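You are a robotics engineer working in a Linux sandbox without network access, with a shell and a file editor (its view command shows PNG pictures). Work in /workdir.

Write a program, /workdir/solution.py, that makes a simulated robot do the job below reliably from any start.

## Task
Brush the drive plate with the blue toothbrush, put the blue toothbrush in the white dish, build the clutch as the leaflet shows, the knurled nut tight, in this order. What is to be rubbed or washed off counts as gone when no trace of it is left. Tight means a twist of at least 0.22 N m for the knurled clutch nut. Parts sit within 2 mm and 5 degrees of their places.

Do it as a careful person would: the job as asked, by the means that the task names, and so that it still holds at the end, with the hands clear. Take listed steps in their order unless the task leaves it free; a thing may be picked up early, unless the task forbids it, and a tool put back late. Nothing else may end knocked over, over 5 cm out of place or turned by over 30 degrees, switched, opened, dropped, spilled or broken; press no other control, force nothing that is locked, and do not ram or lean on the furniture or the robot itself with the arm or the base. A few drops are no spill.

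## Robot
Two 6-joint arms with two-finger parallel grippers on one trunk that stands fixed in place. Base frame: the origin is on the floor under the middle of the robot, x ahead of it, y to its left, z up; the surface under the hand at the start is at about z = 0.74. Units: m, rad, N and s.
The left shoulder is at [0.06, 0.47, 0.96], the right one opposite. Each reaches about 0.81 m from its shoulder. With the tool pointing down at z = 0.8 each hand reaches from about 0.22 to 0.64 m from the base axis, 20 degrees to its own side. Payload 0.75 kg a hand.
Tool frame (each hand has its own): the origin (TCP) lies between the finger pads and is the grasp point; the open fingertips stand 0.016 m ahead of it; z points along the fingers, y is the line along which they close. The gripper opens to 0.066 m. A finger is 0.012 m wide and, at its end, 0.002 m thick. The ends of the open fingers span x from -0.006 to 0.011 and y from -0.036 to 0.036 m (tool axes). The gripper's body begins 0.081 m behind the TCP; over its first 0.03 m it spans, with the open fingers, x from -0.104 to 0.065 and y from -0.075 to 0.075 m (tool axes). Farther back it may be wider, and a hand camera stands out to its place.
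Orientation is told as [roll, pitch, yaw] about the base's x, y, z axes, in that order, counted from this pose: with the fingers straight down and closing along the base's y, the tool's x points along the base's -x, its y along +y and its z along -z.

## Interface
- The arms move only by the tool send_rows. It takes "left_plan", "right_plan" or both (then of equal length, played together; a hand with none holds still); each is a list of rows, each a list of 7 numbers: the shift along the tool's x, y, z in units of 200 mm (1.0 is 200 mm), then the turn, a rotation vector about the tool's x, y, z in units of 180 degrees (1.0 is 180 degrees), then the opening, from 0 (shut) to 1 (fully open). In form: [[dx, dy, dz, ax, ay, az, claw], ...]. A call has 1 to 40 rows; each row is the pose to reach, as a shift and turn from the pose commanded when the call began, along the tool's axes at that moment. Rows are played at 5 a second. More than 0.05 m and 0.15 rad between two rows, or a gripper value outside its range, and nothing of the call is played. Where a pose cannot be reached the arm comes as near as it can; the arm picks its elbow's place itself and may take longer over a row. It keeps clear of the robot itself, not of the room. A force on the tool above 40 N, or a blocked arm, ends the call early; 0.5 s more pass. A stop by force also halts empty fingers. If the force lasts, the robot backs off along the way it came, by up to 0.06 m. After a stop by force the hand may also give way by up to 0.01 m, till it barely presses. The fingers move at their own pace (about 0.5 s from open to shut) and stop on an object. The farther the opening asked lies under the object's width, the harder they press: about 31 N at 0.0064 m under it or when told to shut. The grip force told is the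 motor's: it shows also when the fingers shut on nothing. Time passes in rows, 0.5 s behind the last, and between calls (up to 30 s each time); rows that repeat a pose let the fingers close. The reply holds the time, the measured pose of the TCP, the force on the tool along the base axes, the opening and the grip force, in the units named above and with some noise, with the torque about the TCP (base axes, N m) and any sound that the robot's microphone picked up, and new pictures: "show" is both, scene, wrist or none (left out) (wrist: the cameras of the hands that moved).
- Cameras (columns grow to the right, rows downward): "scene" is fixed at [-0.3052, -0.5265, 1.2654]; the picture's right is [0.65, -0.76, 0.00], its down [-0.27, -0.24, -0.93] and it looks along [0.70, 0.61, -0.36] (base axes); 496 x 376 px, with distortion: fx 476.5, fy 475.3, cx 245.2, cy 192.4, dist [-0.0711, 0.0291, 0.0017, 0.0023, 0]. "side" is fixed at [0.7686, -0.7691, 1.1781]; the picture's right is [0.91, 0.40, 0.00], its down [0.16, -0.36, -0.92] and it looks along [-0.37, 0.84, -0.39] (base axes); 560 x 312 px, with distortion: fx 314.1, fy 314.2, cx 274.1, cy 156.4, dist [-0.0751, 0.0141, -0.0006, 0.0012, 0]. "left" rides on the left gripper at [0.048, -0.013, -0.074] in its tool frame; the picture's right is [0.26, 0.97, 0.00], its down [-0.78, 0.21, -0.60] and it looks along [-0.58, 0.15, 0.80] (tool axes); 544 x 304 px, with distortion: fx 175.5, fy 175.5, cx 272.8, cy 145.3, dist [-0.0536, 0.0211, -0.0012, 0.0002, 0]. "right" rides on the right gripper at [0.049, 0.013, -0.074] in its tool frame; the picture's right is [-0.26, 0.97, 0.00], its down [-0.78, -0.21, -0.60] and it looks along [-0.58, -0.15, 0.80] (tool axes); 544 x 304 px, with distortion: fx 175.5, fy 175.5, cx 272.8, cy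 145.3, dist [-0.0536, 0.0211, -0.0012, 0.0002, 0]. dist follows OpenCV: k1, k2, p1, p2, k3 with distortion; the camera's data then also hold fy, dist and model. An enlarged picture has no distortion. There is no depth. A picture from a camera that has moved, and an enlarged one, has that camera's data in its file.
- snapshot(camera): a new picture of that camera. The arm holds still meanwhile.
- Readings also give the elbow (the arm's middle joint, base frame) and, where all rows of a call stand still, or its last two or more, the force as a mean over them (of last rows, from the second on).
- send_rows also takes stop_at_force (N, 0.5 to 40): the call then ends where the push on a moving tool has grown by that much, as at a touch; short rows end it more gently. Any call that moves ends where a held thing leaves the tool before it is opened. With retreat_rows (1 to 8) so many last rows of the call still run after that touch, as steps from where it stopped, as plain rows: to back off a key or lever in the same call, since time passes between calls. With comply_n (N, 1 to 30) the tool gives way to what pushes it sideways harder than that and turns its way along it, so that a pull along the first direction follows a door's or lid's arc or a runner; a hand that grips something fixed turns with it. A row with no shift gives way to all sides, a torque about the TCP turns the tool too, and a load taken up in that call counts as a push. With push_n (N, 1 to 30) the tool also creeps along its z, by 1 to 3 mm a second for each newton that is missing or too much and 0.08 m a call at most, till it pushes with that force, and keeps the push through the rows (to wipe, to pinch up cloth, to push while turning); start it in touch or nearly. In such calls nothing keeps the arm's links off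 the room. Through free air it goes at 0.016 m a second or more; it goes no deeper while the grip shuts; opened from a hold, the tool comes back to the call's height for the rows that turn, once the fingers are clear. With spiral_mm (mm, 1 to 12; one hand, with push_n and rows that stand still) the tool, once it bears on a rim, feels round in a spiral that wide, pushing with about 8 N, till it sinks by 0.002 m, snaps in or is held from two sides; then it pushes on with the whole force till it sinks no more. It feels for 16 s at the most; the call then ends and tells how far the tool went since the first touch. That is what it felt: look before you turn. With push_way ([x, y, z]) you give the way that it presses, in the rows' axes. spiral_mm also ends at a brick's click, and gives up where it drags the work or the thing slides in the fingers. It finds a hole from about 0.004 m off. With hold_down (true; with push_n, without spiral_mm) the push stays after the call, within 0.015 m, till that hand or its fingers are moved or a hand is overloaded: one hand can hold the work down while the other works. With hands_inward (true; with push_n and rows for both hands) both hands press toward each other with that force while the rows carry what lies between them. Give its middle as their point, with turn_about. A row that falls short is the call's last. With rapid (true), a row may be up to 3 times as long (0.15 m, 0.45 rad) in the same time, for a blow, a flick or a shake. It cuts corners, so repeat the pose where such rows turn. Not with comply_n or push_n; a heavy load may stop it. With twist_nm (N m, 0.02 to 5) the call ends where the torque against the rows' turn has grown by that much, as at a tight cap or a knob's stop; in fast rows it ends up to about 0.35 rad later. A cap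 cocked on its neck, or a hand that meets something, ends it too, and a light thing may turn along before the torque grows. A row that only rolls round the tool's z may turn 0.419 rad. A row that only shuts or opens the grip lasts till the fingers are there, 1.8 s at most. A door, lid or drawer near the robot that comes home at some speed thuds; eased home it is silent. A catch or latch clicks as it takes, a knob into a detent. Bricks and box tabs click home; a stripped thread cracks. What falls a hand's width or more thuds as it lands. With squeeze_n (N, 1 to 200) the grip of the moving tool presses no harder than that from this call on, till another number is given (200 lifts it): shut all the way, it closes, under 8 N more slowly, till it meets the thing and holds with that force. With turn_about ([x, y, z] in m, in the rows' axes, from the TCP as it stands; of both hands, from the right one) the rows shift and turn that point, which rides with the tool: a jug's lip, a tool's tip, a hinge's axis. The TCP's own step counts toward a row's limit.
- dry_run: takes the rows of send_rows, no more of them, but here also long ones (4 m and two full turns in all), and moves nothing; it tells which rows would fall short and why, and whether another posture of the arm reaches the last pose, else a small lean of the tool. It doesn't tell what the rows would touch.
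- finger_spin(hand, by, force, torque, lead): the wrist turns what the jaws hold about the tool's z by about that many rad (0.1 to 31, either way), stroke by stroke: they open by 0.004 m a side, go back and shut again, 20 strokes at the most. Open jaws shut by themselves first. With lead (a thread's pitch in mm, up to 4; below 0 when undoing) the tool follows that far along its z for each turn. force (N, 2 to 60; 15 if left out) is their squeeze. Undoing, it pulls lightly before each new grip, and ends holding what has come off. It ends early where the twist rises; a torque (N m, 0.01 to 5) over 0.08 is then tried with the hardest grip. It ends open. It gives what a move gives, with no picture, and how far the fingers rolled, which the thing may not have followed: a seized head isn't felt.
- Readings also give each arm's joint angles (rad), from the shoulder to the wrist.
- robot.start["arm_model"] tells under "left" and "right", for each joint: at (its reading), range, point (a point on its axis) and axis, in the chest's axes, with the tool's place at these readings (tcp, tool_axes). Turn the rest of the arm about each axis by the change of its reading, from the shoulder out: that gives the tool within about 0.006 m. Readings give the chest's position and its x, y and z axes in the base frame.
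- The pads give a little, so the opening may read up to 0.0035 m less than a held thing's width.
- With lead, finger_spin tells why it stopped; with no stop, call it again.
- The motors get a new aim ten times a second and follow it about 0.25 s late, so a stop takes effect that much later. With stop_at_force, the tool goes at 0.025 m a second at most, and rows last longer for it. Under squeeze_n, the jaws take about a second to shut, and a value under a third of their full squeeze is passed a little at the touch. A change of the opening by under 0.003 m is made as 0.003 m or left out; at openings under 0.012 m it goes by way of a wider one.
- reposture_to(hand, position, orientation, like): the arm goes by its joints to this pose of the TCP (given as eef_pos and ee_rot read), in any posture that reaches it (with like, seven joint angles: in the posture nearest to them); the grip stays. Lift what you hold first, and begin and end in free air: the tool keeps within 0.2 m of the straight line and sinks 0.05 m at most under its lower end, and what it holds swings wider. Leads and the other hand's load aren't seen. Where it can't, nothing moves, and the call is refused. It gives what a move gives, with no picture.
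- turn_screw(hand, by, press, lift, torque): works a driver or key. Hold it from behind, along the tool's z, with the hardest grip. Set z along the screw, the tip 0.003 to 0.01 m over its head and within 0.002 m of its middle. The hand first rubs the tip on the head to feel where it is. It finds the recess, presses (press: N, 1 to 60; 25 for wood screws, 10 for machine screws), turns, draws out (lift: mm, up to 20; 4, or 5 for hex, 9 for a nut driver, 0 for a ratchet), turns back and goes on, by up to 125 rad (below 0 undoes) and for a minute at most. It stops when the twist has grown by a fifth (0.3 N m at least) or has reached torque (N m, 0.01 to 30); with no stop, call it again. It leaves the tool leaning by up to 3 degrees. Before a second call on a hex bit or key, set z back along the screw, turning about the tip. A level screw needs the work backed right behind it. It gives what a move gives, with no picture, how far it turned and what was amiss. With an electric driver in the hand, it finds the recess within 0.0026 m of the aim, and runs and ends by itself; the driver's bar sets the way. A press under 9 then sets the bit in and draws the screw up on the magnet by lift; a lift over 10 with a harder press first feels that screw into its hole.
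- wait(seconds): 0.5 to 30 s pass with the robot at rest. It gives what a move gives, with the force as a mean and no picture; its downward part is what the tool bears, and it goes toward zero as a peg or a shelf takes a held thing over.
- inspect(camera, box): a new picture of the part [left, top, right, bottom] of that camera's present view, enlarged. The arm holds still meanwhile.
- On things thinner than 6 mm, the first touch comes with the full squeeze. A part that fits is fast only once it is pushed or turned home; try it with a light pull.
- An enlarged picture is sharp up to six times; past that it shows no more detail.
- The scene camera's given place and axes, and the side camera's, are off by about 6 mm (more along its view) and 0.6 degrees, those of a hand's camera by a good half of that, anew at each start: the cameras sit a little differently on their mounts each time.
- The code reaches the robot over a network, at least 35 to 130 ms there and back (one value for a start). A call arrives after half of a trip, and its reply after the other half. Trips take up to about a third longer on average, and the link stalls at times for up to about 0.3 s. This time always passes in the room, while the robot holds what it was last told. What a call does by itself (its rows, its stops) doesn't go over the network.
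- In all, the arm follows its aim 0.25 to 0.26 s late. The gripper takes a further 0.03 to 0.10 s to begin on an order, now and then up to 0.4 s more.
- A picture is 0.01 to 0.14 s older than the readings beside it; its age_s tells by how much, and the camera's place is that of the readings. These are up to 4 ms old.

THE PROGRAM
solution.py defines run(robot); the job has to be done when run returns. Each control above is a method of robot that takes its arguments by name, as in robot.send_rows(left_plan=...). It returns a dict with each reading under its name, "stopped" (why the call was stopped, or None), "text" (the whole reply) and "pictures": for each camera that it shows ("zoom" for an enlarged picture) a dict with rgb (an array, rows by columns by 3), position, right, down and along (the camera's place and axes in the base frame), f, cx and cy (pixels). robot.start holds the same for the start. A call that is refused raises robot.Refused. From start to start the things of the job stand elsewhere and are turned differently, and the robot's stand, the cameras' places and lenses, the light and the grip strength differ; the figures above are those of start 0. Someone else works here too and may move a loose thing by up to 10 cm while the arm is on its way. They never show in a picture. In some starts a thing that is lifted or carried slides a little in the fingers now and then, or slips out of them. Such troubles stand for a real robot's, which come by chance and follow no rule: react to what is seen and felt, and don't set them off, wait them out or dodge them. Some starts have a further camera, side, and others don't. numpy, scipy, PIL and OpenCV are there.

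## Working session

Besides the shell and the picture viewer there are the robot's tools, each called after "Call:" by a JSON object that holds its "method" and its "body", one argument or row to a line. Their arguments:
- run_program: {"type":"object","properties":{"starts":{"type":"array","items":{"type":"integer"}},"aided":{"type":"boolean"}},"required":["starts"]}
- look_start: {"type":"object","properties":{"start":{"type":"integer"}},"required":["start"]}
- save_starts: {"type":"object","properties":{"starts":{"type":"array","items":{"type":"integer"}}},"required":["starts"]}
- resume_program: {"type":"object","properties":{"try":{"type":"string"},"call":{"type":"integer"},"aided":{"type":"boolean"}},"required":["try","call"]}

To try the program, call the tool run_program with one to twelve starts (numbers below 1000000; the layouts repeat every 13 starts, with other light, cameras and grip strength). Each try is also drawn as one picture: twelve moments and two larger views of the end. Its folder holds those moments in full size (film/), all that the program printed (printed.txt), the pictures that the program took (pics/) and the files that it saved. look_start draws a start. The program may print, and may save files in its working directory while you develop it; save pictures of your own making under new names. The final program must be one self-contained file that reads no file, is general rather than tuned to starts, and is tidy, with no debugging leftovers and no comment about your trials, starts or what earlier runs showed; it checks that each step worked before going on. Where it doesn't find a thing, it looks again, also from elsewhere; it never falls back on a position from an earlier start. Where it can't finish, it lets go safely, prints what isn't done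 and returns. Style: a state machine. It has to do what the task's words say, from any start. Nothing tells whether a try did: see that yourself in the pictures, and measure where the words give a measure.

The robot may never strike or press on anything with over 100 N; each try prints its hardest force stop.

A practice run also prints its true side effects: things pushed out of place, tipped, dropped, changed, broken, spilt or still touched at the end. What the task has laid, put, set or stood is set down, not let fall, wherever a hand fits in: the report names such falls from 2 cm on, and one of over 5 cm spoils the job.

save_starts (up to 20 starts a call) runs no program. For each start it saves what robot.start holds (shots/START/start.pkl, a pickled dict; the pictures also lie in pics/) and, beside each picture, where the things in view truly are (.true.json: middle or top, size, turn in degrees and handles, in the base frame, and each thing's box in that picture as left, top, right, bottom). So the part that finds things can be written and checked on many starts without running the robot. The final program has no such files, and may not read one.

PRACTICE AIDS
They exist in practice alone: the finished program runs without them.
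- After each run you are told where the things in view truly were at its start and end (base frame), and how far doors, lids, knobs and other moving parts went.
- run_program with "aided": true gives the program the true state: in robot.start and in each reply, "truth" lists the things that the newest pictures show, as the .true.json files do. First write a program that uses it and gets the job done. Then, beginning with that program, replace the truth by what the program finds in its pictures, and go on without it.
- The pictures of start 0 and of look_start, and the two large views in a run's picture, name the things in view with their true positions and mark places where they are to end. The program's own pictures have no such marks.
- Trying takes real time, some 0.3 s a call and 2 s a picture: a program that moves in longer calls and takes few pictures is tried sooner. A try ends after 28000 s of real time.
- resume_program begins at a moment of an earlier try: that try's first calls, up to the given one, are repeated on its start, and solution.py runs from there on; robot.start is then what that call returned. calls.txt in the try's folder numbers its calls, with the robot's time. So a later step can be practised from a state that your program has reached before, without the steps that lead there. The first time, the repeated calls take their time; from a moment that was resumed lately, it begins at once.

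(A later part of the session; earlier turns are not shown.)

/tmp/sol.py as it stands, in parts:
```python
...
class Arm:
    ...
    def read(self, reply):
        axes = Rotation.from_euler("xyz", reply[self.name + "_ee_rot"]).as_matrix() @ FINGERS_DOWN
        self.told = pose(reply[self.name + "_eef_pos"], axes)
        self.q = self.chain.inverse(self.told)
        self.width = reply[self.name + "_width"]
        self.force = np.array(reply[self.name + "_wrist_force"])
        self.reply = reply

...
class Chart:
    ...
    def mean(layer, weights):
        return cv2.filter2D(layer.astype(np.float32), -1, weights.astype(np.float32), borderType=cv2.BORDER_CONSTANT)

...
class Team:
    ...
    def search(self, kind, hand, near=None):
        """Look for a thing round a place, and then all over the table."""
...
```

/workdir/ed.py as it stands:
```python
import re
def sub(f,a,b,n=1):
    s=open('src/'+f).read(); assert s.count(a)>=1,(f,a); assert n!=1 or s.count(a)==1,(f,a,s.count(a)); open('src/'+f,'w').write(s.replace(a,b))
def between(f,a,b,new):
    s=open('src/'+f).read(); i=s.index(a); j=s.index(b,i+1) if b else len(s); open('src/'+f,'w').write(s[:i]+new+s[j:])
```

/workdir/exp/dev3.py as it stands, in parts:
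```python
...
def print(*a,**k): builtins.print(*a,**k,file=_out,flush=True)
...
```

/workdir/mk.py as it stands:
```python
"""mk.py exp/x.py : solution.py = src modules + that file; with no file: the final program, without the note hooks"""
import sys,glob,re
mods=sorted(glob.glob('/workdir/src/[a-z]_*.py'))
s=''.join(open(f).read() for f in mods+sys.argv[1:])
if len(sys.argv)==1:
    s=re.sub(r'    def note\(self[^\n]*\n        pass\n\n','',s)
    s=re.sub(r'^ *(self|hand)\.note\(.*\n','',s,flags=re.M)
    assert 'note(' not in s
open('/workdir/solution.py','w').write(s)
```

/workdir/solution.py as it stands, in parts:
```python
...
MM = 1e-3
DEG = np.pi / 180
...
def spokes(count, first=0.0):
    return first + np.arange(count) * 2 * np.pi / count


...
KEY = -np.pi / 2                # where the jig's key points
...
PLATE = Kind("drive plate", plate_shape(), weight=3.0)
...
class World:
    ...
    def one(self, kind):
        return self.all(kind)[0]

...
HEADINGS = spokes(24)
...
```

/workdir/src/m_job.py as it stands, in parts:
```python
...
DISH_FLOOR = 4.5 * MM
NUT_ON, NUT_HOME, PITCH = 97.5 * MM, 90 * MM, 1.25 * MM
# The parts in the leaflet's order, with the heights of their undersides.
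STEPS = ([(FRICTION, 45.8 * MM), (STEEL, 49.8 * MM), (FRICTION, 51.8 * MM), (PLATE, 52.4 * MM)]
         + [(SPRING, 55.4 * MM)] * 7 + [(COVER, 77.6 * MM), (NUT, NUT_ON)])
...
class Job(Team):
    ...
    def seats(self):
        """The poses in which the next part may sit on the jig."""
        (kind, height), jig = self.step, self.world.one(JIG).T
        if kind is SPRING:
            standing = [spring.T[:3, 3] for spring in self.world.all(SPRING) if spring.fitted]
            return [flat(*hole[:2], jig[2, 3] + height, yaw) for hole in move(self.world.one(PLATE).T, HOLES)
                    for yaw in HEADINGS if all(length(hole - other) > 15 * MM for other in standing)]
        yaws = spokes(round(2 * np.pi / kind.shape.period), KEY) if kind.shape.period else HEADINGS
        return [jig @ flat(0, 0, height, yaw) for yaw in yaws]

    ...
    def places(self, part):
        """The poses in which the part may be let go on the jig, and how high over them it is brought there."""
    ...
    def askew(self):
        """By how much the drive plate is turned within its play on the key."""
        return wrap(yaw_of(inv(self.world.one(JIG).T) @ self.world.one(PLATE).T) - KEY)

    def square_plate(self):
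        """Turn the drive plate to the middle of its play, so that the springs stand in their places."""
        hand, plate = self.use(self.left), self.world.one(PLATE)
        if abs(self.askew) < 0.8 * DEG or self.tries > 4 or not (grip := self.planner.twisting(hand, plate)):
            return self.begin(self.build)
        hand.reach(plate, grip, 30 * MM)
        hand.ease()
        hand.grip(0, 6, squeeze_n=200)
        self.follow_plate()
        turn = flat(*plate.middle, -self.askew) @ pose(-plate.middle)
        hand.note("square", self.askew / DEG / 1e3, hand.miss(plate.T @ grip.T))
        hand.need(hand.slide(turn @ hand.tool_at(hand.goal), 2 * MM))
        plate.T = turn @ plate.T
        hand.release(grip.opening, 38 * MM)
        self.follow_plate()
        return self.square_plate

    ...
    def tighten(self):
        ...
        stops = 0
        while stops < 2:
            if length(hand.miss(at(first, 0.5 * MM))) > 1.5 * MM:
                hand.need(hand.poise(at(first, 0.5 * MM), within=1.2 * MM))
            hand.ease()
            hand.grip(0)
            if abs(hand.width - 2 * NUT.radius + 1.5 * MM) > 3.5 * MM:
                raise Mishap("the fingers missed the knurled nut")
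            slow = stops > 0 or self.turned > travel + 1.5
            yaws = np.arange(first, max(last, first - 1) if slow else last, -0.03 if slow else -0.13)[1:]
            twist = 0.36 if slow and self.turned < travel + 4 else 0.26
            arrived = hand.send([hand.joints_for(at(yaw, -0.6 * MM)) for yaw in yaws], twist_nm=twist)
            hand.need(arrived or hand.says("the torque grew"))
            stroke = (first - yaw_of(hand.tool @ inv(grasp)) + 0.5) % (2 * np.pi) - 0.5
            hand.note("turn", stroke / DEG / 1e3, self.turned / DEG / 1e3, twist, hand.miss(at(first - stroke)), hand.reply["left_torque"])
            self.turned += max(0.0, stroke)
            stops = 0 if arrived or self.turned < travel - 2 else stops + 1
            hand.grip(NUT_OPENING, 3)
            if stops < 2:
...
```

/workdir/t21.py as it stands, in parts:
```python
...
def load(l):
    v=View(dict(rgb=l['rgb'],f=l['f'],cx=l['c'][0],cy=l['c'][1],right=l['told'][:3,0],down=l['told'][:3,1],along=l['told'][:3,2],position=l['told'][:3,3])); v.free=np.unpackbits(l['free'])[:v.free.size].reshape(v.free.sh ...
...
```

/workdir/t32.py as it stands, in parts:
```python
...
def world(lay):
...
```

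```bash
cd /workdir && cat > t60.py <<'EOF'
import pickle,glob,re,numpy as np
def tr(l,n):
    t=l.get('truth') or []; t=t if isinstance(t,list) else t['things']
    return [x for x in t if x['name']==n]
for f in sorted(glob.glob('runs/0[1-4]*/out.txt')):
    txt=open(f).read()
    if '== tighten' not in txt: continue
    try: D=pickle.load(open(f[:-7]+'log.pkl','rb'))['log']
    except Exception: continue
    part=txt[txt.index('== tighten'):]
    m=re.search(r'\n  (\d+) sight',part)
    if not m: continue
    i=int(m.group(1))
    j=[k for k in range(i,len(D)) if D[k]['tag'].startswith('sight_knurled')]
    if not j: continue
    def st(l): return ' '.join('%s'%sorted(round(x['centre'][2]*1e3,1) for x in tr(l,n))[:2] for n in('friction disc','steel disc','drive plate','clutch spring','spring cover','knurled clutch nut'))
    d=tr(D[j[0]],'knurled clutch nut')[0]['yaw']-tr(D[i],'knurled clutch nut')[0]['yaw']
    turns=re.findall(r'  turn (\S+) (\S+) (\S+) \[(.*?)\] \[(.*?)\] \[(.*?)\] w(\S+)',part)
    print(f[5:-8],'%4.0f'%((d+180)%360-180),st(D[i]),'->',st(D[j[0]]),'w',[t[6] for t in turns[-4:]])
print(tr(D[i],'knurled clutch nut'))
EOF
timeout 200 python3 t60.py
```

```text
024_start104   16 [788.0, 793.0] [791.0] [809.0] [806.0, 806.0] [824.0] [844.0] -> [788.0, 793.0] [791.0] [809.0] [806.0, 806.0] [823.0] [837.0] w ['32.6', '32.6', '32.6', '32.6']
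024_start111    7 [788.0, 793.0] [791.0] [809.0] [806.0, 806.0] [824.0] [844.0] -> [788.0, 793.0] [791.0] [809.0] [806.0, 806.0] [823.0] [837.0] w ['32.5', '32.5', '32.9', '32.9']
026_start24   12 [788.0, 793.0] [791.0] [809.0] [806.0, 806.0] [824.0] [844.0] -> [788.0, 793.0] [791.0] [809.0] [806.0, 806.0] [823.0] [837.0] w ['32.3', '32.3', '32.3', '33.9']
026_start33   11 [788.0, 793.0] [791.0] [809.0] [806.0, 806.0] [824.0] [844.0] -> [788.0, 793.0] [791.0] [809.0] [806.0, 806.0] [823.0] [837.0] w ['32.5', '32.5', '32.8', '32.8']
031_start42  -37 [788.0, 793.0] [791.0] [809.0] [806.0, 806.0] [824.0] [844.0] -> [788.0, 793.0] [791.0] [809.0] [806.0, 806.0] [823.0] [837.0] w ['32.7', '32.7', '32.7', '32.7']
031_start45   16 [788.0, 793.0] [791.0] [809.0] [806.0, 806.0] [824.0] [844.0] -> [788.0, 793.0] [791.0] [809.0] [806.0, 806.0] [823.0] [837.0] w ['32.6', '32.6', '32.6', '33.3']
032_start57   10 [788.0, 793.0] [791.0] [809.0] [806.0, 806.0] [824.0] [844.0] -> [788.0, 793.0] [791.0] [809.0] [806.0, 806.0] [823.0] [837.0] w ['32.5', '32.5', '32.8', '32.8']
032_start61   12 [788.0, 793.0] [791.0] [809.0] [806.0, 806.0] [824.0] [844.0] -> [788.0, 793.0] [791.0] [809.0] [806.0, 806.0] [823.0] [837.0] w ['32.6', '32.6', '32.6', '32.6']
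034_start66  -61 [788.0, 793.0] [791.0] [809.0] [806.0, 806.0] [824.0] [844.0] -> [788.0, 793.0] [790.0] [809.0] [806.0, 806.0] [823.0] [837.0] w ['32.8', '32.9', '33.7', '33.0']
034_start67   13 [788.0, 793.0] [791.0] [809.0] [806.0, 806.0] [824.0] [844.0] -> [788.0, 793.0] [791.0] [809.0] [806.0, 806.0] [823.0] [837.0] w ['32.4', '32.4', '32.6', '32.5']
034_start77    2 [788.0, 793.0] [791.0] [809.0] [806.0, 806.0] [824.0] [844.0] -> [788.0, 793.0] [791.0] [809.0] [806.0, 806.0] [823.0] [837.0] w ['32.4', '32.4', '32.7', '32.4']
036_start78  -58 [788.0, 793.0] [791.0] [809.0] [806.0, 806.0] [824.0] [844.0] -> [788.0, 793.0] [790.0] [809.0] [806.0, 806.0] [823.0] [837.0] w ['32.8', '32.6', '32.8', '32.8']
036_start85   13 [788.0, 793.0] [791.0] [809.0] [806.0, 806.0] [824.0] [844.0] -> [788.0, 793.0] [791.0] [809.0] [806.0, 806.0] [823.0] [837.0] w ['35.2', '34.6', '32.6', '32.6']
036_start88   14 [788.0, 793.0] [791.0] [809.0] [806.0, 806.0] [824.0] [844.0] -> [788.0, 793.0] [791.0] [809.0] [806.0, 806.0] [823.0] [837.0] w ['32.6', '32.4', '32.4', '33.8']
040_start81  -60 [788.0, 793.0] [791.0] [809.0] [806.0, 806.0] [824.0] [844.0] -> [788.0, 793.0] [791.0] [809.0] [806.0, 806.0] [823.0] [837.0] w ['32.7', '33.4', '32.8', '32.8']
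040_start82   11 [788.0, 793.0] [791.0] [809.0] [806.0, 806.0] [824.0] [844.0] -> [788.0, 793.0] [791.0] [809.0] [806.0, 806.0] [823.0] [837.0] w ['32.4', '32.6', '32.6', '32.4']
040_start84   17 [788.0, 793.0] [791.0] [809.0] [806.0, 806.0] [824.0] [844.0] -> [788.0, 793.0] [791.0] [809.0] [806.0, 806.0] [823.0] [837.0] w ['32.5', '32.5', '32.5', '33.8']
040_start89    7 [788.0, 793.0] [791.0] [809.0] [806.0, 806.0] [824.0] [844.0] -> [788.0, 793.0] [791.0] [809.0] [806.0, 806.0] [823.0] [837.0] w ['32.5', '32.4', '32.5', '32.4']
041_start79  -82 [788.0, 793.0] [791.0] [809.0] [806.0, 806.0] [824.0] [844.0] -> [788.0, 793.0] [790.0] [809.0] [806.0, 806.0] [823.0] [837.0] w ['34.6', '32.6', '32.6', '32.6']
041_start83    0 [788.0, 793.0] [791.0] [809.0] [806.0, 806.0] [824.0] [844.0] -> [788.0, 793.0] [791.0] [809.0] [806.0, 806.0] [823.0] [837.0] w ['32.4', '32.4', '32.4', '32.6']
041_start86   -6 [788.0, 793.0] [791.0] [809.0] [806.0, 806.0] [824.0] [844.0] -> [788.0, 793.0] [791.0] [809.0] [806.0, 806.0] [823.0] [837.0] w ['32.4', '32.4', '32.4', '34.2']
041_start87   14 [788.0, 793.0] [791.0] [809.0] [806.0, 806.0] [824.0] [844.0] -> [788.0, 793.0] [791.0] [809.0] [806.0, 806.0] [823.0] [837.0] w ['32.3', '32.3', '32.3', '33.9']
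048_start79  -14 [788.0, 793.0] [791.0] [809.0] [806.0, 806.0] [824.0] [844.0] -> [788.0, 793.0] [791.0] [809.0] [806.0, 806.0] [823.0] [837.0] w ['34.6', '34.2', '32.6', '33.0']
048_start81  -62 [788.0, 793.0] [791.0] [809.0] [806.0, 806.0] [824.0] [844.0] -> [788.0, 793.0] [791.0] [809.0] [806.0, 806.0] [823.0] [837.0] w ['35.2', '33.5', '33.3', '34.8']
048_start83   10 [788.0, 793.0] [791.0] [809.0] [806.0, 806.0] [824.0] [844.0] -> [788.0, 793.0] [791.0] [809.0] [806.0, 806.0] [823.0] [837.0] w ['32.4', '32.4', '32.4', '32.6']
048_start85    0 [788.0, 793.0] [791.0] [809.0] [806.0, 806.0] [824.0] [844.0] -> [788.0, 793.0] [791.0] [809.0] [806.0, 806.0] [823.0] [837.0] w ['34.9', '34.9', '33.0', '34.2']
[{'name': 'knurled clutch nut', 'centre': [0.52, 0.12, 0.844], 'size': [0.036, 0.036, 0.014], 'yaw': 84.0, 'tilt': 0, 'foot_top_z': [0.837, 0.851]}]
```

```bash
cd /workdir && cat > e1.py <<'EOF'
from ed import *
sub('m_job.py','''NUT_ON, NUT_HOME, PITCH = 97.5 * MM, 90 * MM, 1.25 * MM
''','''NUT_ON, NUT_HOME, PITCH = 97.5 * MM, 90 * MM, 1.25 * MM
PLATE_YAW = KEY + 0.7 * DEG     # a little ahead within its play on the key, as the nut may drag it back
''')
sub('m_job.py','''        yaws = spokes(round(2 * np.pi / kind.shape.period), KEY) if kind.shape.period else HEADINGS
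''','''        first = PLATE_YAW if kind is PLATE else KEY
        yaws = spokes(round(2 * np.pi / kind.shape.period), first) if kind.shape.period else HEADINGS
''')
sub('m_job.py','''self.world.one(PLATE).T) - KEY)''','''self.world.one(PLATE).T) - PLATE_YAW)''')
sub('m_job.py','''        """Turn the drive plate to the middle of its play, so that the springs stand in their places."""''','''        """Turn the drive plate within its play, so that the springs stand in their places."""''')
sub('m_job.py','''abs(self.askew) < 0.8 * DEG''','''abs(self.askew) < 0.65 * DEG''')
sub('m_job.py','''            slow = stops > 0 or self.turned > travel + 1.5
''','''            firm = stops > 0 or self.turned > travel + 1.5
            slow = firm or self.turned > travel - 0.7
''')
sub('m_job.py','''twist = 0.36 if slow and''','''twist = 0.36 if firm and''')
EOF
python3 e1.py && python3 mk.py && awk 'length>120' solution.py | wc -l && diff bak/final_22a.py solution.py; python3 -c "import solution" && cp solution.py bak/final_22b.py && cp -r src bak/src_ctx22b; grep -n -A12 "def sits_in" solution.py
```

```text
0
2255a2256
> PLATE_YAW = KEY + 0.7 * DEG     # a little ahead within its play on the key, as the nut may drag it back
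2519c2520,2521
<         yaws = spokes(round(2 * np.pi / kind.shape.period), KEY) if kind.shape.period else HEADINGS
---
>         first = PLATE_YAW if kind is PLATE else KEY
>         yaws = spokes(round(2 * np.pi / kind.shape.period), first) if kind.shape.period else HEADINGS
2717c2719
<         return wrap(yaw_of(inv(self.world.one(JIG).T) @ self.world.one(PLATE).T) - KEY)
---
>         return wrap(yaw_of(inv(self.world.one(JIG).T) @ self.world.one(PLATE).T) - PLATE_YAW)
2720c2722
<         """Turn the drive plate to the middle of its play, so that the springs stand in their places."""
---
>         """Turn the drive plate within its play, so that the springs stand in their places."""
2722c2724
<         if abs(self.askew) < 0.8 * DEG or self.tries > 4 or not (grip := self.planner.twisting(hand, plate)):
---
>         if abs(self.askew) < 0.65 * DEG or self.tries > 4 or not (grip := self.planner.twisting(hand, plate)):
2759c2761,2762
<             slow = stops > 0 or self.turned > travel + 1.5
---
>             firm = stops > 0 or self.turned > travel + 1.5
>             slow = firm or self.turned > travel - 0.7
2761c2764
<             twist = 0.36 if slow and self.turned < travel + 4 else 0.26
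---
>             twist = 0.36 if firm and self.turned < travel + 4 else 0.26
1088:    def sits_in(self, seat):
1089-        off = inv(seat) @ self.T
1090-        return length(off[:2, 3]) < 2 * MM and abs(off[2, 3]) + 0.5 * self.kind.reach * tilt_of(off) < 2.3 * MM
1091-
1092-    def spread(self, doubt, turn):
1093-        """The covariance, in its own frame, of its pose if it may be this far off along the table."""
1094-        rise, tilt = (0, 0) if self.level is not None else (max(doubt / 2, 2 * MM), max(10 * doubt, 2 * DEG))
1095-        back = carry(pose(axes=self.T[:3, :3].T))
1096-        return back @ scatter([doubt, doubt, rise], [tilt, tilt, turn]) @ back.T
1097-
1098-    def postures(self, bearing, steepest=0.4):
1099-        """The other ways in which the thing may lie at its place, with their levels."""
1100-        upright = flat(*self.T[:3, 3], yaw_of(self.T))
```

Call:
{"method": "run_program", "body": {
  "starts": [405,406,407,413,417]
}}

```text
start 405: the program ran to its end; ended at 1619 s after 675 calls; force stops 0; side effects: none; picture: runs/054_start405/film.png
truly, at the start (base frame, m): blue toothbrush middle [0.462, -0.114, 0.755], turned -8.0 degrees; drive plate middle [0.371, 0.003, 0.757], turned -89.0 degrees; brush dish top [0.495, -0.28, 0.744], turned -87.0 degrees; friction disc middle [0.54, 0.347, 0.756], turned -101.0 degrees; steel disc middle [0.545, -0.008, 0.755], turned -91.0 degrees; friction disc middle [0.557, 0.535, 0.756], turned -97.0 degrees; clutch spring middle [0.316, 0.532, 0.751], turned 36.0 degrees; clutch spring middle [0.382, 0.439, 0.751], turned 0.0 degrees; clutch spring middle [0.549, 0.113, 0.751], turned -105.0 degrees; clutch spring middle [0.286, 0.372, 0.751], turned -103.0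 degrees; clutch spring middle [0.434, 0.36, 0.751], turned 1.0 degrees; clutch spring middle [0.38, 0.307, 0.751], turned -161.0 degrees; clutch spring middle [0.36, 0.647, 0.751], turned -68.0 degrees; spring cover middle [0.283, 0.278, 0.746], turned -120.0 degrees; knurled clutch nut middle [0.275, 0.128, 0.747], turned 34.0 degrees; brush rest middle [0.441, -0.111, 0.748], turned -8.0 degrees
truly, at the end (base frame, m): blue toothbrush middle [0.497, -0.28, 0.748], turned 174.0 degrees; drive plate middle [0.47, 0.17, 0.809], turned -91.0 degrees; brush dish top [0.495, -0.28, 0.744], turned -87.0 degrees; friction disc middle [0.47, 0.17, 0.793], turned -135.0 degrees; steel disc middle [0.47, 0.17, 0.791], turned 150.0 degrees; friction disc middle [0.47, 0.17, 0.788], turned -135.0 degrees; clutch spring middle [0.457, 0.206, 0.806], turned -15.0 degrees; clutch spring middle [0.433, 0.183, 0.806], turned -33.0 degrees; clutch spring middle [0.466, 0.132, 0.806], turned 117.0 degrees; clutch spring middle [0.497, 0.144, 0.806], turned -121.0 degrees; clutch spring middle [0.49, 0.203, 0.806], turned -165.0 degrees; clutch spring middle [0.508, 0.175, 0.806], turned -134.0 degrees; spring cover middle [0.471, 0.17, 0.823], turned -118.0 degrees; knurled clutch nut middle [0.47, 0.17, 0.837], turned -7.0 degrees; wooden rest middle [0.557, 0.535, 0.747], turned -97.0 degrees; wooden rest middle [0.54, 0.347, 0.747], turned -101.0 degrees
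The job is done.

start 406: the program ran to its end; ended at 2198 s after 900 calls; force stops 0; side effects: none; picture: runs/054_start406/film.png
truly, at the start (base frame, m): blue toothbrush middle [0.435, -0.189, 0.755], turned -3.0 degrees; drive plate middle [0.454, -0.068, 0.757], turned 21.0 degrees; brush dish top [0.545, -0.323, 0.744], turned -106.0 degrees; friction disc middle [0.654, 0.312, 0.756], turned -79.0 degrees; steel disc middle [0.649, -0.062, 0.755], turned -66.0 degrees; friction disc middle [0.682, 0.483, 0.756], turned -88.0 degrees; clutch spring middle [0.707, 0.148, 0.751], turned 50.0 degrees; clutch spring middle [0.6, 0.462, 0.751], turned 157.0 degrees; clutch spring middle [0.648, 0.401, 0.751], turned -102.0 degrees; clutch spring middle [0.546, 0.233, 0.751], turned -17.0 degrees; clutch spring middle [0.427, 0.371, 0.751], turned 124.0 degrees; clutch spring middle [0.546, 0.371, 0.751], turned 95.0 degrees; clutch spring middle [0.494, 0.241, 0.751], turned 51.0 degrees; spring cover middle [0.414, 0.114, 0.746], turned -153.0 degrees; knurled clutch nut middle [0.396, 0.325, 0.747], turned -102.0 degrees; brush rest middle [0.414, -0.188, 0.748], turned -3.0 degrees
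truly, at the end (base frame, m): blue toothbrush middle [0.553, -0.325, 0.748], turned -8.0 degrees; drive plate middle [0.57, 0.12, 0.809], turned -89.0 degrees; brush dish top [0.545, -0.323, 0.744], turned -106.0 degrees; friction disc middle [0.57, 0.12, 0.793], turned -89.0 degrees; steel disc middle [0.57, 0.12, 0.791], turned 31.0 degrees; friction disc middle [0.57, 0.12, 0.788], turned -135.0 degrees; clutch spring middle [0.588, 0.154, 0.806], turned 0.0 degrees; clutch spring middle [0.555, 0.155, 0.806], turned -115.0 degrees; clutch spring middle [0.534, 0.131, 0.806], turned -16.0 degrees; clutch spring middle [0.608, 0.127, 0.806], turned -169.0 degrees; clutch spring middle [0.568, 0.082, 0.806], turned 154.0 degrees; clutch spring middle [0.599, 0.095, 0.806], turned 112.0 degrees; spring cover middle [0.569, 0.12, 0.823], turned 163.0 degrees; knurled clutch nut middle [0.57, 0.12, 0.837], turned 11.0 degrees; white dish middle [0.545, -0.323, 0.75], turned -106.0 degrees; brush rest middle [0.414, -0.188, 0.748], turned -3.0 degrees
Trouble: the drive plate does not go home.
Trouble: the spring cover slipped out of the hand.
The job is done.

start 407: the program ran to its end; ended at 1849 s after 748 calls; force stops 0; side effects: none; picture: runs/054_start407/film.png
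truly, at the start (base frame, m): blue toothbrush middle [0.382, -0.13, 0.755], turned 5.0 degrees; drive plate middle [0.346, 0.005, 0.757], turned 114.0 degrees; brush dish top [0.435, -0.24, 0.744], turned -85.0 degrees; friction disc middle [0.489, 0.343, 0.756], turned -109.0 degrees; steel disc middle [0.556, -0.021, 0.755], turned -92.0 degrees; friction disc middle [0.534, 0.527, 0.756], turned -98.0 degrees; clutch spring middle [0.331, 0.445, 0.751], turned 17.0 degrees; clutch spring middle [0.332, 0.385, 0.751], turned -80.0 degrees; clutch spring middle [0.613, 0.164, 0.751], turned -99.0 degrees; clutch spring middle [0.54, 0.062, 0.751], turned -153.0 degrees; clutch spring middle [0.554, 0.442, 0.751], turned 57.0 degrees; clutch spring middle [0.593, 0.324, 0.751], turned -24.0 degrees; clutch spring middle [0.619, 0.099, 0.751], turned -145.0 degrees; spring cover middle [0.29, 0.178, 0.746], turned 156.0 degrees; knurled clutch nut middle [0.385, 0.309, 0.747], turned 5.0 degrees; brush rest middle [0.361, -0.131, 0.748], turned 5.0 degrees
truly, at the end (base frame, m): blue toothbrush middle [0.437, -0.24, 0.748], turned -3.0 degrees; drive plate middle [0.47, 0.17, 0.809], turned -90.0 degrees; brush dish top [0.435, -0.24, 0.744], turned -85.0 degrees; friction disc middle [0.469, 0.17, 0.793], turned -135.0 degrees; steel disc middle [0.469, 0.17, 0.791], turned -30.0 degrees; friction disc middle [0.47, 0.17, 0.788], turned -135.0 degrees; clutch spring middle [0.498, 0.144, 0.806], turned -43.0 degrees; clutch spring middle [0.434, 0.181, 0.806], turned -111.0 degrees; clutch spring middle [0.468, 0.132, 0.806], turned -141.0 degrees; clutch spring middle [0.489, 0.203, 0.806], turned 147.0 degrees; clutch spring middle [0.456, 0.205, 0.806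], turned 27.0 degrees; clutch spring middle [0.439, 0.148, 0.806], turned -58.0 degrees; clutch spring middle [0.508, 0.176, 0.806], turned 172.0 degrees; spring cover middle [0.47, 0.17, 0.823], turned 172.0 degrees; knurled clutch nut middle [0.47, 0.17, 0.837], turned 17.0 degrees; wooden rest middle [0.534, 0.527, 0.747], turned -97.0 degrees
Trouble: the friction disc slipped out of the hand.
The job is done.

start 413: the program ran to its end; ended at 1638 s after 694 calls; force stops 0; side effects: none; picture: runs/054_start413/film.png
truly, at the start (base frame, m): blue toothbrush middle [0.355, -0.188, 0.755], turned -2.0 degrees; drive plate middle [0.337, -0.042, 0.757], turned -31.0 degrees; brush dish top [0.404, -0.291, 0.744], turned -87.0 degrees; friction disc middle [0.549, 0.277, 0.756], turned -75.0 degrees; steel disc middle [0.571, -0.051, 0.755], turned -111.0 degrees; friction disc middle [0.456, 0.501, 0.756], turned -68.0 degrees; clutch spring middle [0.573, 0.46, 0.751], turned 26.0 degrees; clutch spring middle [0.359, 0.258, 0.751], turned 105.0 degrees; clutch spring middle [0.284, 0.461, 0.751], turned 134.0 degrees; clutch spring middle [0.406, 0.237, 0.751], turned 169.0 degrees; clutch spring middle [0.268, 0.529, 0.751], turned -136.0 degrees; clutch spring middle [0.622, 0.508, 0.751], turned 22.0 degrees; clutch spring middle [0.435, 0.215, 0.751], turned 108.0 degrees; spring cover middle [0.307, 0.122, 0.746], turned -62.0 degrees; knurled clutch nut middle [0.317, 0.316, 0.747], turned -3.0 degrees; brush rest middle [0.334, -0.187, 0.748], turned -2.0 degrees
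truly, at the end (base frame, m): blue toothbrush middle [0.409, -0.29, 0.748], turned 10.0 degrees; drive plate middle [0.47, 0.12, 0.809], turned -89.0 degrees; brush dish top [0.404, -0.291, 0.744], turned -87.0 degrees; friction disc middle [0.47, 0.12, 0.788], turned -135.0 degrees; steel disc middle [0.47, 0.12, 0.791], turned -30.0 degrees; friction disc middle [0.47, 0.119, 0.793], turned -135.0 degrees; clutch spring middle [0.508, 0.125, 0.806], turned -165.0 degrees; clutch spring middle [0.499, 0.094, 0.806], turned -136.0 degrees; clutch spring middle [0.489, 0.152, 0.806], turned 154.0 degrees; clutch spring middle [0.469, 0.081, 0.806], turned -76.0 degrees; clutch spring middle [0.456, 0.155, 0.806], turned 94.0 degrees; spring cover middle [0.471, 0.119, 0.823], turned -31.0 degrees; knurled clutch nut middle [0.47, 0.12, 0.837], turned -6.0 degrees; wooden rest middle [0.456, 0.501, 0.747], turned -68.0 degrees; white dish middle [0.404, -0.291, 0.75], turned -87.0 degrees; brush rest middle [0.334, -0.187, 0.748], turned -2.0 degrees
Trouble: the friction disc slipped out of the hand.
The job is done.

start 417: the program ran to its end; ended at 2258 s after 963 calls; force stops 0; side effects: none; picture: runs/054_start417/film.png
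truly, at the start (base frame, m): blue toothbrush middle [0.496, -0.244, 0.755], turned 8.0 degrees; drive plate middle [0.462, -0.095, 0.757], turned 88.0 degrees; brush dish top [0.587, -0.354, 0.744], turned -98.0 degrees; friction disc middle [0.712, 0.212, 0.756], turned -92.0 degrees; steel disc middle [0.697, -0.146, 0.755], turned -104.0 degrees; friction disc middle [0.658, 0.427, 0.756], turned -95.0 degrees; clutch spring middle [0.639, 0.319, 0.751], turned 85.0 degrees; clutch spring middle [0.52, 0.155, 0.751], turned 108.0 degrees; clutch spring middle [0.475, 0.053, 0.751], turned -147.0 degrees; clutch spring middle [0.593, -0.034, 0.751], turned -94.0 degrees; clutch spring middle [0.451, 0.093, 0.751], turned 21.0 degrees; clutch spring middle [0.409, 0.363, 0.751], turned -124.0 degrees; clutch spring middle [0.529, 0.0, 0.751], turned -37.0 degrees; spring cover middle [0.546, 0.243, 0.746], turned -2.0 degrees; knurled clutch nut middle [0.453, 0.307, 0.747], turned -17.0 degrees; brush rest middle [0.475, -0.247, 0.748], turned 8.0 degrees
truly, at the end (base frame, m): blue toothbrush middle [0.593, -0.353, 0.748], turned 0.0 degrees; drive plate middle [0.62, 0.07, 0.809], turned -91.0 degrees; brush dish top [0.587, -0.354, 0.744], turned -98.0 degrees; friction disc middle [0.62, 0.07, 0.788], turned -90.0 degrees; steel disc middle [0.621, 0.07, 0.791], turned 29.0 degrees; friction disc middle [0.621, 0.07, 0.793], turned -91.0 degrees; clutch spring middle [0.616, 0.032, 0.806], turned -165.0 degrees; clutch spring middle [0.588, 0.049, 0.806], turned 151.0 degrees; clutch spring middle [0.64, 0.102, 0.806], turned -168.0 degrees; clutch spring middle [0.648, 0.043, 0.806], turned -59.0 degrees; clutch spring middle [0.658, 0.074, 0.806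], turned 49.0 degrees; clutch spring middle [0.584, 0.082, 0.806], turned -22.0 degrees; spring cover middle [0.621, 0.07, 0.823], turned -96.0 degrees; knurled clutch nut middle [0.62, 0.07, 0.837], turned 180.0 degrees; brush rest middle [0.475, -0.247, 0.748], turned 8.0 degrees; white dish middle [0.587, -0.354, 0.75], turned -98.0 degrees
Trouble: the fingers missed the steel disc.
The job is done.
```

```bash
cd /workdir; python3 chk.py 054_start405 054_start406 054_start407 054_start413 054_start417; cat > dev2.py <<'EOF'
import numpy as np
R={400:((.47,.12),-92,[(.435,.133),(.497,.093),(.508,.124),(.491,.152),(.465,.082),(.438,.1),(.458,.156)]),
404:((.62,.07),-92,[(.608,.106),(.616,.032),(.588,.05),(.64,.102),(.647,.043),(.658,.075),(.584,.083)]),
405:((.47,.17),-91,[(.457,.206),(.433,.183),(.466,.132),(.497,.144),(.49,.203),(.508,.175)]),
406:((.57,.12),-89,[(.588,.154),(.555,.155),(.534,.131),(.608,.127),(.568,.082),(.599,.095)]),
407:((.47,.17),-90,[(.498,.144),(.434,.181),(.468,.132),(.489,.203),(.456,.205),(.439,.148),(.508,.176)]),
413:((.47,.12),-89,[(.508,.125),(.499,.094),(.489,.152),(.469,.081),(.456,.155)]),
417:((.62,.07),-91,[(.616,.032),(.588,.049),(.64,.102),(.648,.043),(.658,.074),(.584,.082)])}
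for s,(j,yaw,sp) in R.items():
    d=(np.array(sp)-j)*1e3
    a=np.degrees(np.arctan2(d[:,1],d[:,0])); e=(a+94.25+25.714)%51.4286-25.714
    H=38*np.c_[np.cos(np.radians(a-e)),np.sin(np.radians(a-e))]
    print(s,yaw,'mean angle err %.1f'%e.mean(),'r %.1f'%np.hypot(*d.T).mean(),'dev',np.round(np.hypot(*(d-H).T),1))
EOF
python3 dev2.py
```

```text
400 -92 mean angle err -2.8 r 38.0 dev [2.2 1.5 1.7 2.2 2.2 1.6 2. ]
404 -92 mean angle err -2.2 r 38.1 dev [2.  1.2 1.6 1.4 1.5 0.8 1.8]
405 -91 mean angle err -1.5 r 38.4 dev [1.1 1.9 1.2 0.9 1.  0.8]
406 -89 mean angle err 1.5 r 38.2 dev [1.5 1.2 0.4 1.4 0.8 1.4]
407 -90 mean angle err 0.4 r 38.0 dev [0.2 0.4 0.8 0.1 0.4 0.7 0.5]
413 -89 mean angle err 0.4 r 38.2 dev [0.8 1.1 0.9 2.1 0.4]
417 -91 mean angle err -1.7 r 38.2 dev [1.2 0.7 1.4 1.2 1.7 0.9]
```

View /workdir/v/a.png

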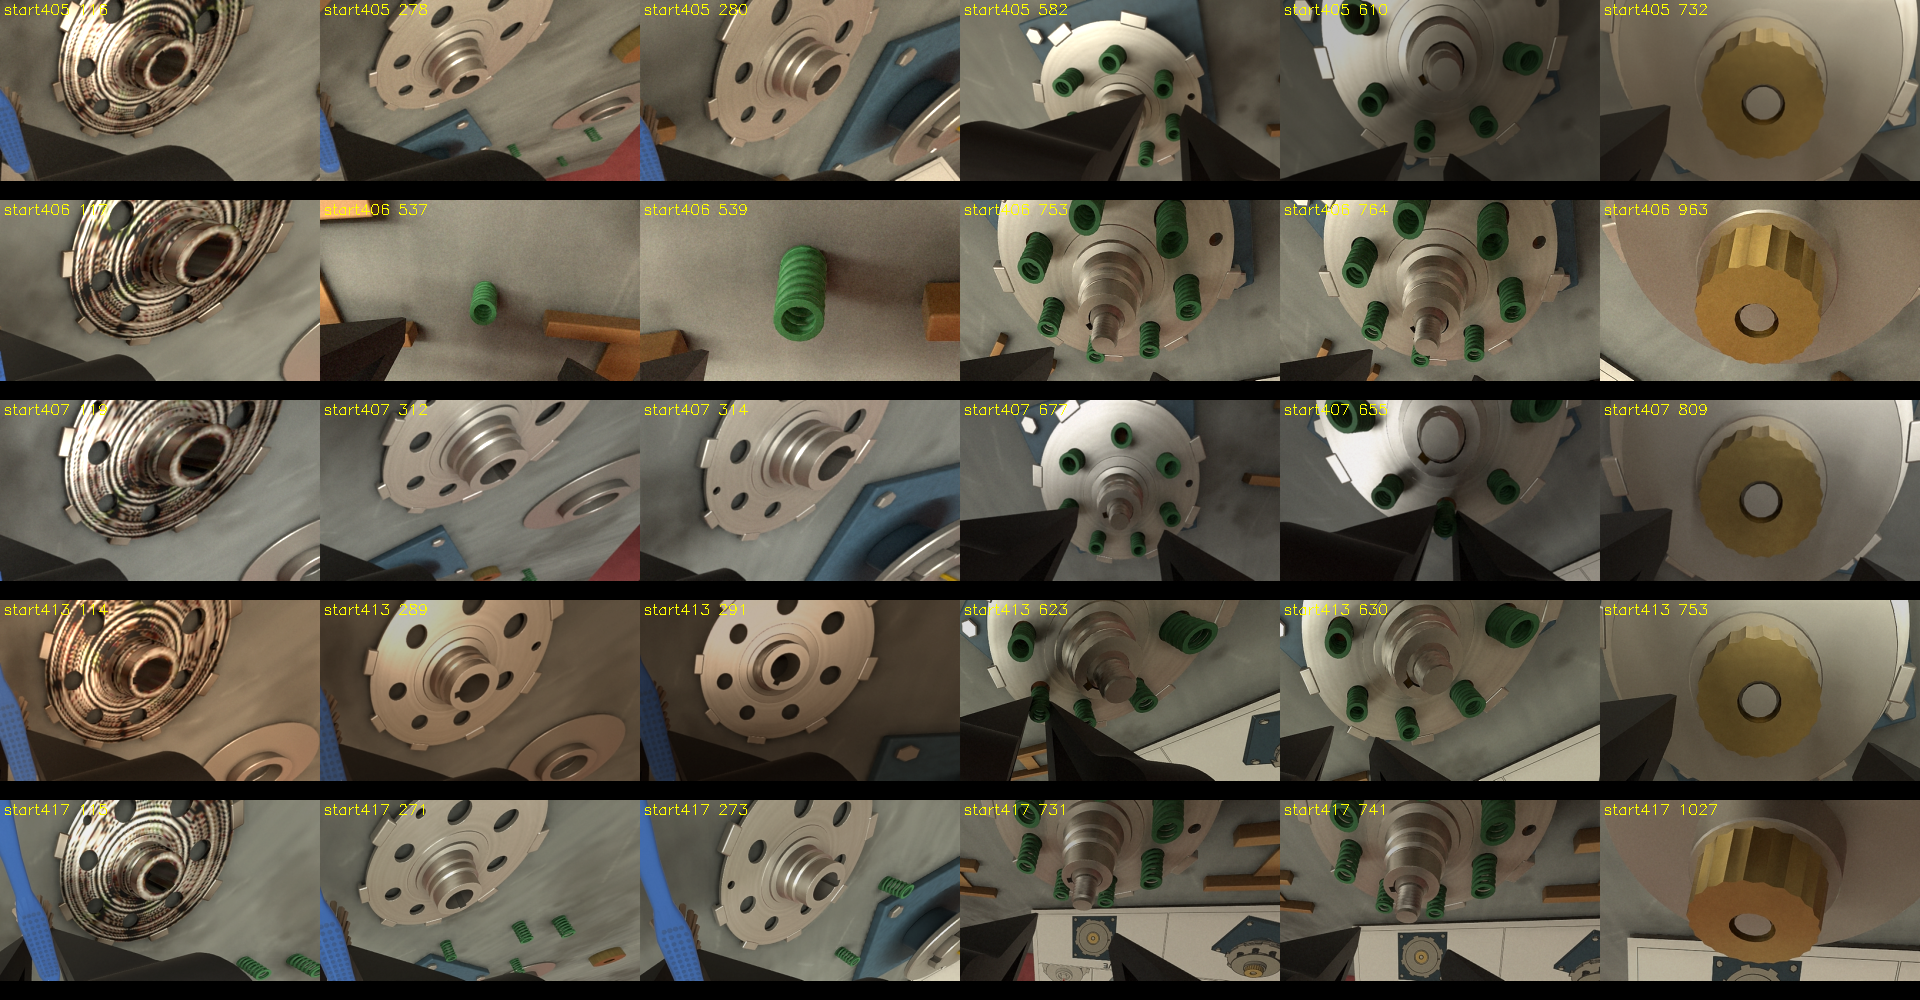

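Call:
{"method": "run_program", "body": {
  "starts": [408,409,410]
}}

```text
start 408: the program ran to its end; ended at 1729 s after 720 calls; force stops 0; side effects: none; picture: runs/055_start408/film.png
truly, at the start (base frame, m): blue toothbrush middle [0.417, -0.087, 0.755], turned -8.0 degrees; drive plate middle [0.409, 0.053, 0.757], turned 54.0 degrees; brush dish top [0.537, -0.224, 0.744], turned -115.0 degrees; friction disc middle [0.576, 0.418, 0.756], turned -83.0 degrees; steel disc middle [0.601, 0.053, 0.755], turned -61.0 degrees; friction disc middle [0.565, 0.552, 0.756], turned -89.0 degrees; clutch spring middle [0.381, 0.57, 0.751], turned 36.0 degrees; clutch spring middle [0.6, 0.334, 0.751], turned -110.0 degrees; clutch spring middle [0.372, 0.252, 0.751], turned -171.0 degrees; clutch spring middle [0.411, 0.519, 0.751], turned -166.0 degrees; clutch spring middle [0.699, 0.623, 0.751], turned -159.0 degrees; clutch spring middle [0.504, 0.331, 0.751], turned -172.0 degrees; clutch spring middle [0.29, 0.295, 0.751], turned 82.0 degrees; spring cover middle [0.433, 0.418, 0.746], turned 174.0 degrees; knurled clutch nut middle [0.648, 0.228, 0.747], turned 174.0 degrees; brush rest middle [0.396, -0.084, 0.748], turned -7.0 degrees
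truly, at the end (base frame, m): blue toothbrush middle [0.542, -0.226, 0.748], turned -26.0 degrees; drive plate middle [0.52, 0.22, 0.809], turned -89.0 degrees; brush dish top [0.537, -0.224, 0.744], turned -115.0 degrees; friction disc middle [0.52, 0.22, 0.788], turned -135.0 degrees; steel disc middle [0.52, 0.22, 0.791], turned -150.0 degrees; friction disc middle [0.52, 0.22, 0.793], turned -135.0 degrees; clutch spring middle [0.557, 0.227, 0.806], turned 47.0 degrees; clutch spring middle [0.489, 0.199, 0.806], turned -125.0 degrees; clutch spring middle [0.505, 0.256, 0.806], turned -169.0 degrees; clutch spring middle [0.537, 0.254, 0.806], turned 149.0 degrees; clutch spring middle [0.483, 0.231, 0.806], turned 172.0 degrees; clutch spring middle [0.548, 0.195, 0.806], turned -21.0 degrees; spring cover middle [0.52, 0.221, 0.823], turned 160.0 degrees; knurled clutch nut middle [0.52, 0.22, 0.837], turned -49.0 degrees; wooden rest middle [0.564, 0.552, 0.747], turned -89.0 degrees; wooden rest middle [0.576, 0.418, 0.747], turned -83.0 degrees
The job is done.

start 409: the program ran to its end; ended at 1687 s after 716 calls; force stops 0; side effects: none; picture: runs/055_start409/film.png
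truly, at the start (base frame, m): blue toothbrush middle [0.465, -0.188, 0.755], turned 17.0 degrees; drive plate middle [0.339, -0.005, 0.757], turned -13.0 degrees; brush dish top [0.481, -0.346, 0.744], turned -78.0 degrees; friction disc middle [0.508, 0.297, 0.756], turned -107.0 degrees; steel disc middle [0.525, -0.071, 0.755], turned -101.0 degrees; friction disc middle [0.528, 0.487, 0.756], turned -106.0 degrees; clutch spring middle [0.355, 0.419, 0.751], turned -110.0 degrees; clutch spring middle [0.571, 0.395, 0.751], turned 54.0 degrees; clutch spring middle [0.367, 0.595, 0.751], turned 98.0 degrees; clutch spring middle [0.607, 0.346, 0.751], turned 94.0 degrees; clutch spring middle [0.401, 0.343, 0.751], turned 13.0 degrees; clutch spring middle [0.361, 0.107, 0.751], turned -177.0 degrees; clutch spring middle [0.604, 0.126, 0.751], turned -35.0 degrees; spring cover middle [0.333, 0.222, 0.746], turned -107.0 degrees; knurled clutch nut middle [0.323, 0.326, 0.747], turned -62.0 degrees; wooden rest middle [0.508, 0.297, 0.747], turned -107.0 degrees
truly, at the end (base frame, m): blue toothbrush middle [0.483, -0.348, 0.748], turned 19.0 degrees; drive plate middle [0.47, 0.12, 0.809], turned -90.0 degrees; brush dish top [0.481, -0.346, 0.744], turned -78.0 degrees; friction disc middle [0.47, 0.12, 0.788], turned -135.0 degrees; steel disc middle [0.47, 0.12, 0.791], turned -30.0 degrees; friction disc middle [0.47, 0.12, 0.793], turned -135.0 degrees; clutch spring middle [0.467, 0.082, 0.806], turned -60.0 degrees; clutch spring middle [0.434, 0.131, 0.806], turned 25.0 degrees; clutch spring middle [0.489, 0.154, 0.806], turned 52.0 degrees; clutch spring middle [0.499, 0.094, 0.806], turned 63.0 degrees; clutch spring middle [0.456, 0.156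, 0.806], turned -2.0 degrees; clutch spring middle [0.438, 0.099, 0.806], turned -162.0 degrees; spring cover middle [0.471, 0.12, 0.823], turned -110.0 degrees; knurled clutch nut middle [0.47, 0.12, 0.837], turned -64.0 degrees; wooden rest middle [0.528, 0.487, 0.747], turned -106.0 degrees; white dish middle [0.481, -0.346, 0.75], turned -78.0 degrees
The job is done.

start 410: the program ran to its end; ended at 1821 s after 756 calls; force stops 0; side effects: none; picture: runs/055_start410/film.png
truly, at the start (base frame, m): blue toothbrush middle [0.438, -0.199, 0.755], turned -2.0 degrees; drive plate middle [0.358, -0.05, 0.757], turned 122.0 degrees; brush dish top [0.439, -0.312, 0.744], turned -78.0 degrees; friction disc middle [0.583, 0.262, 0.756], turned -92.0 degrees; steel disc middle [0.556, -0.103, 0.755], turned -84.0 degrees; friction disc middle [0.551, 0.5, 0.756], turned -71.0 degrees; clutch spring middle [0.662, 0.23, 0.751], turned -114.0 degrees; clutch spring middle [0.533, 0.373, 0.751], turned 74.0 degrees; clutch spring middle [0.373, 0.439, 0.751], turned -143.0 degrees; clutch spring middle [0.435, 0.417, 0.751], turned 108.0 degrees; clutch spring middle [0.684, 0.355, 0.751], turned -84.0 degrees; clutch spring middle [0.352, 0.5, 0.751], turned 101.0 degrees; clutch spring middle [0.403, 0.455, 0.751], turned 3.0 degrees; spring cover middle [0.432, 0.319, 0.746], turned -56.0 degrees; knurled clutch nut middle [0.636, 0.151, 0.747], turned -5.0 degrees; brush rest middle [0.416, -0.198, 0.748], turned -2.0 degrees
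truly, at the end (base frame, m): blue toothbrush middle [0.441, -0.311, 0.748], turned 20.0 degrees; drive plate middle [0.52, 0.12, 0.809], turned -89.0 degrees; brush dish top [0.439, -0.312, 0.744], turned -78.0 degrees; friction disc middle [0.519, 0.12, 0.788], turned -135.0 degrees; steel disc middle [0.52, 0.12, 0.791], turned -90.0 degrees; friction disc middle [0.52, 0.12, 0.793], turned -135.0 degrees; clutch spring middle [0.483, 0.131, 0.806], turned 44.0 degrees; clutch spring middle [0.488, 0.098, 0.806], turned 66.0 degrees; clutch spring middle [0.505, 0.155, 0.806], turned 78.0 degrees; clutch spring middle [0.557, 0.126, 0.806], turned -31.0 degrees; clutch spring middle [0.539, 0.153, 0.806], turned -134.0 degrees; spring cover middle [0.519, 0.12, 0.823], turned -144.0 degrees; knurled clutch nut middle [0.52, 0.12, 0.837], turned 94.0 degrees; white dish middle [0.439, -0.312, 0.75], turned -78.0 degrees; wooden rest middle [0.551, 0.5, 0.747], turned -71.0 degrees; brush rest middle [0.416, -0.198, 0.748], turned -2.0 degrees
The job is done.
```

```bash
cd /workdir; cmp solution.py bak/final_22b.py && cmp solution.py runs/055_start410/solution.py && echo same; python3 chk.py 055_start408 055_start409 055_start410; python3 - <<'EOF'
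import numpy as np
R={408:((.52,.22),[(.557,.227),(.489,.199),(.505,.256),(.537,.254),(.483,.231),(.548,.195)]),
409:((.47,.12),[(.467,.082),(.434,.131),(.489,.154),(.499,.094),(.456,.156),(.438,.099)]),
410:((.52,.12),[(.483,.131),(.488,.098),(.505,.155),(.557,.126),(.539,.153)])}
for s,(j,sp) in R.items():
    d=(np.array(sp)-j)*1e3
    a=np.degrees(np.arctan2(d[:,1],d[:,0])); e=(a+94.25+25.714)%51.4286-25.714
    H=38*np.c_[np.cos(np.radians(a-e)),np.sin(np.radians(a-e))]
    print(s,np.round(np.hypot(*(d-H).T),1))
EOF
```

```text
same
408 [1.4 0.6 1.3 2.3 0.7 0.8]
409 [0.2 0.4 1.1 1.1 0.6 0.7]
410 [0.7 0.8 1.2 0.7 0.1]
```

View /workdir/v/a.png

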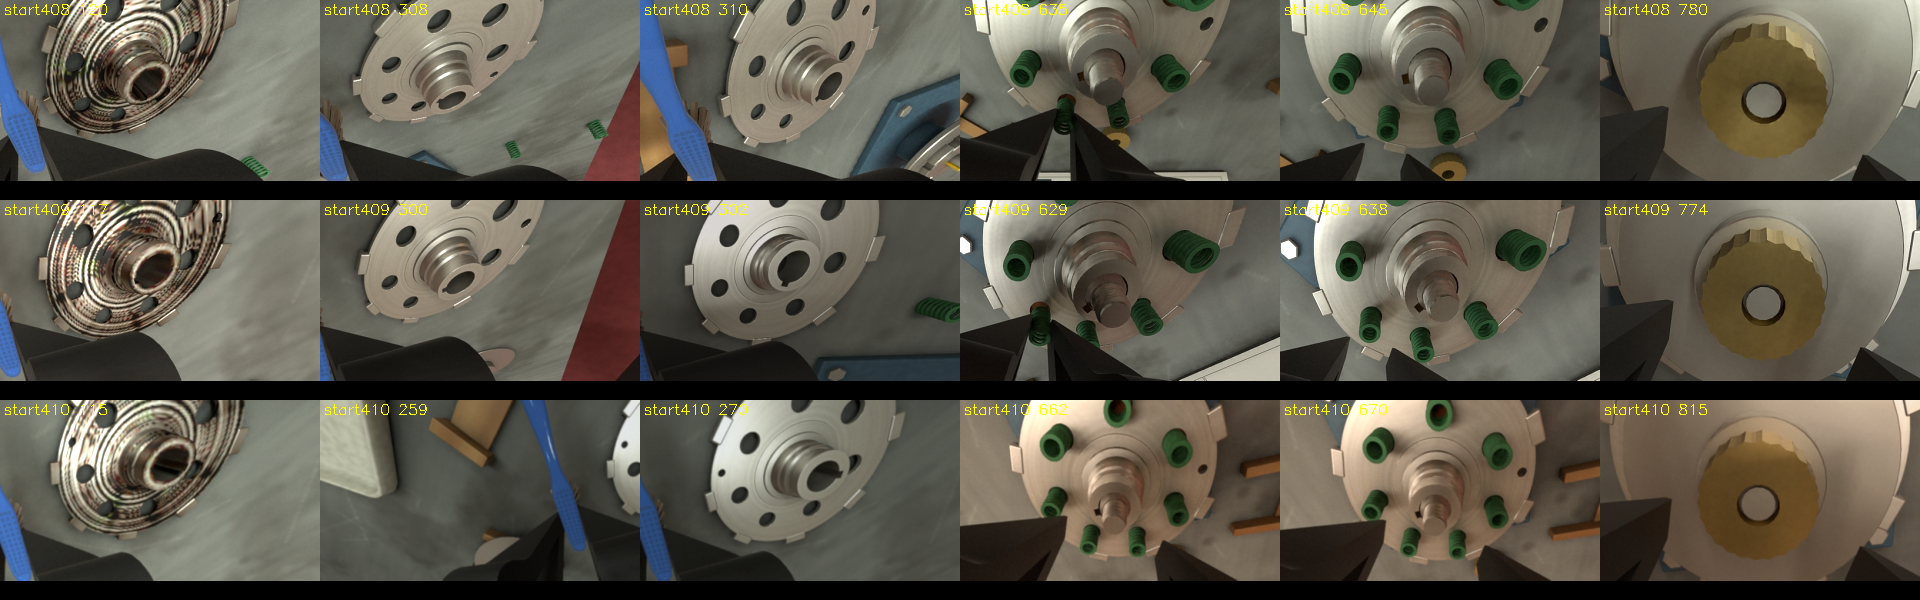

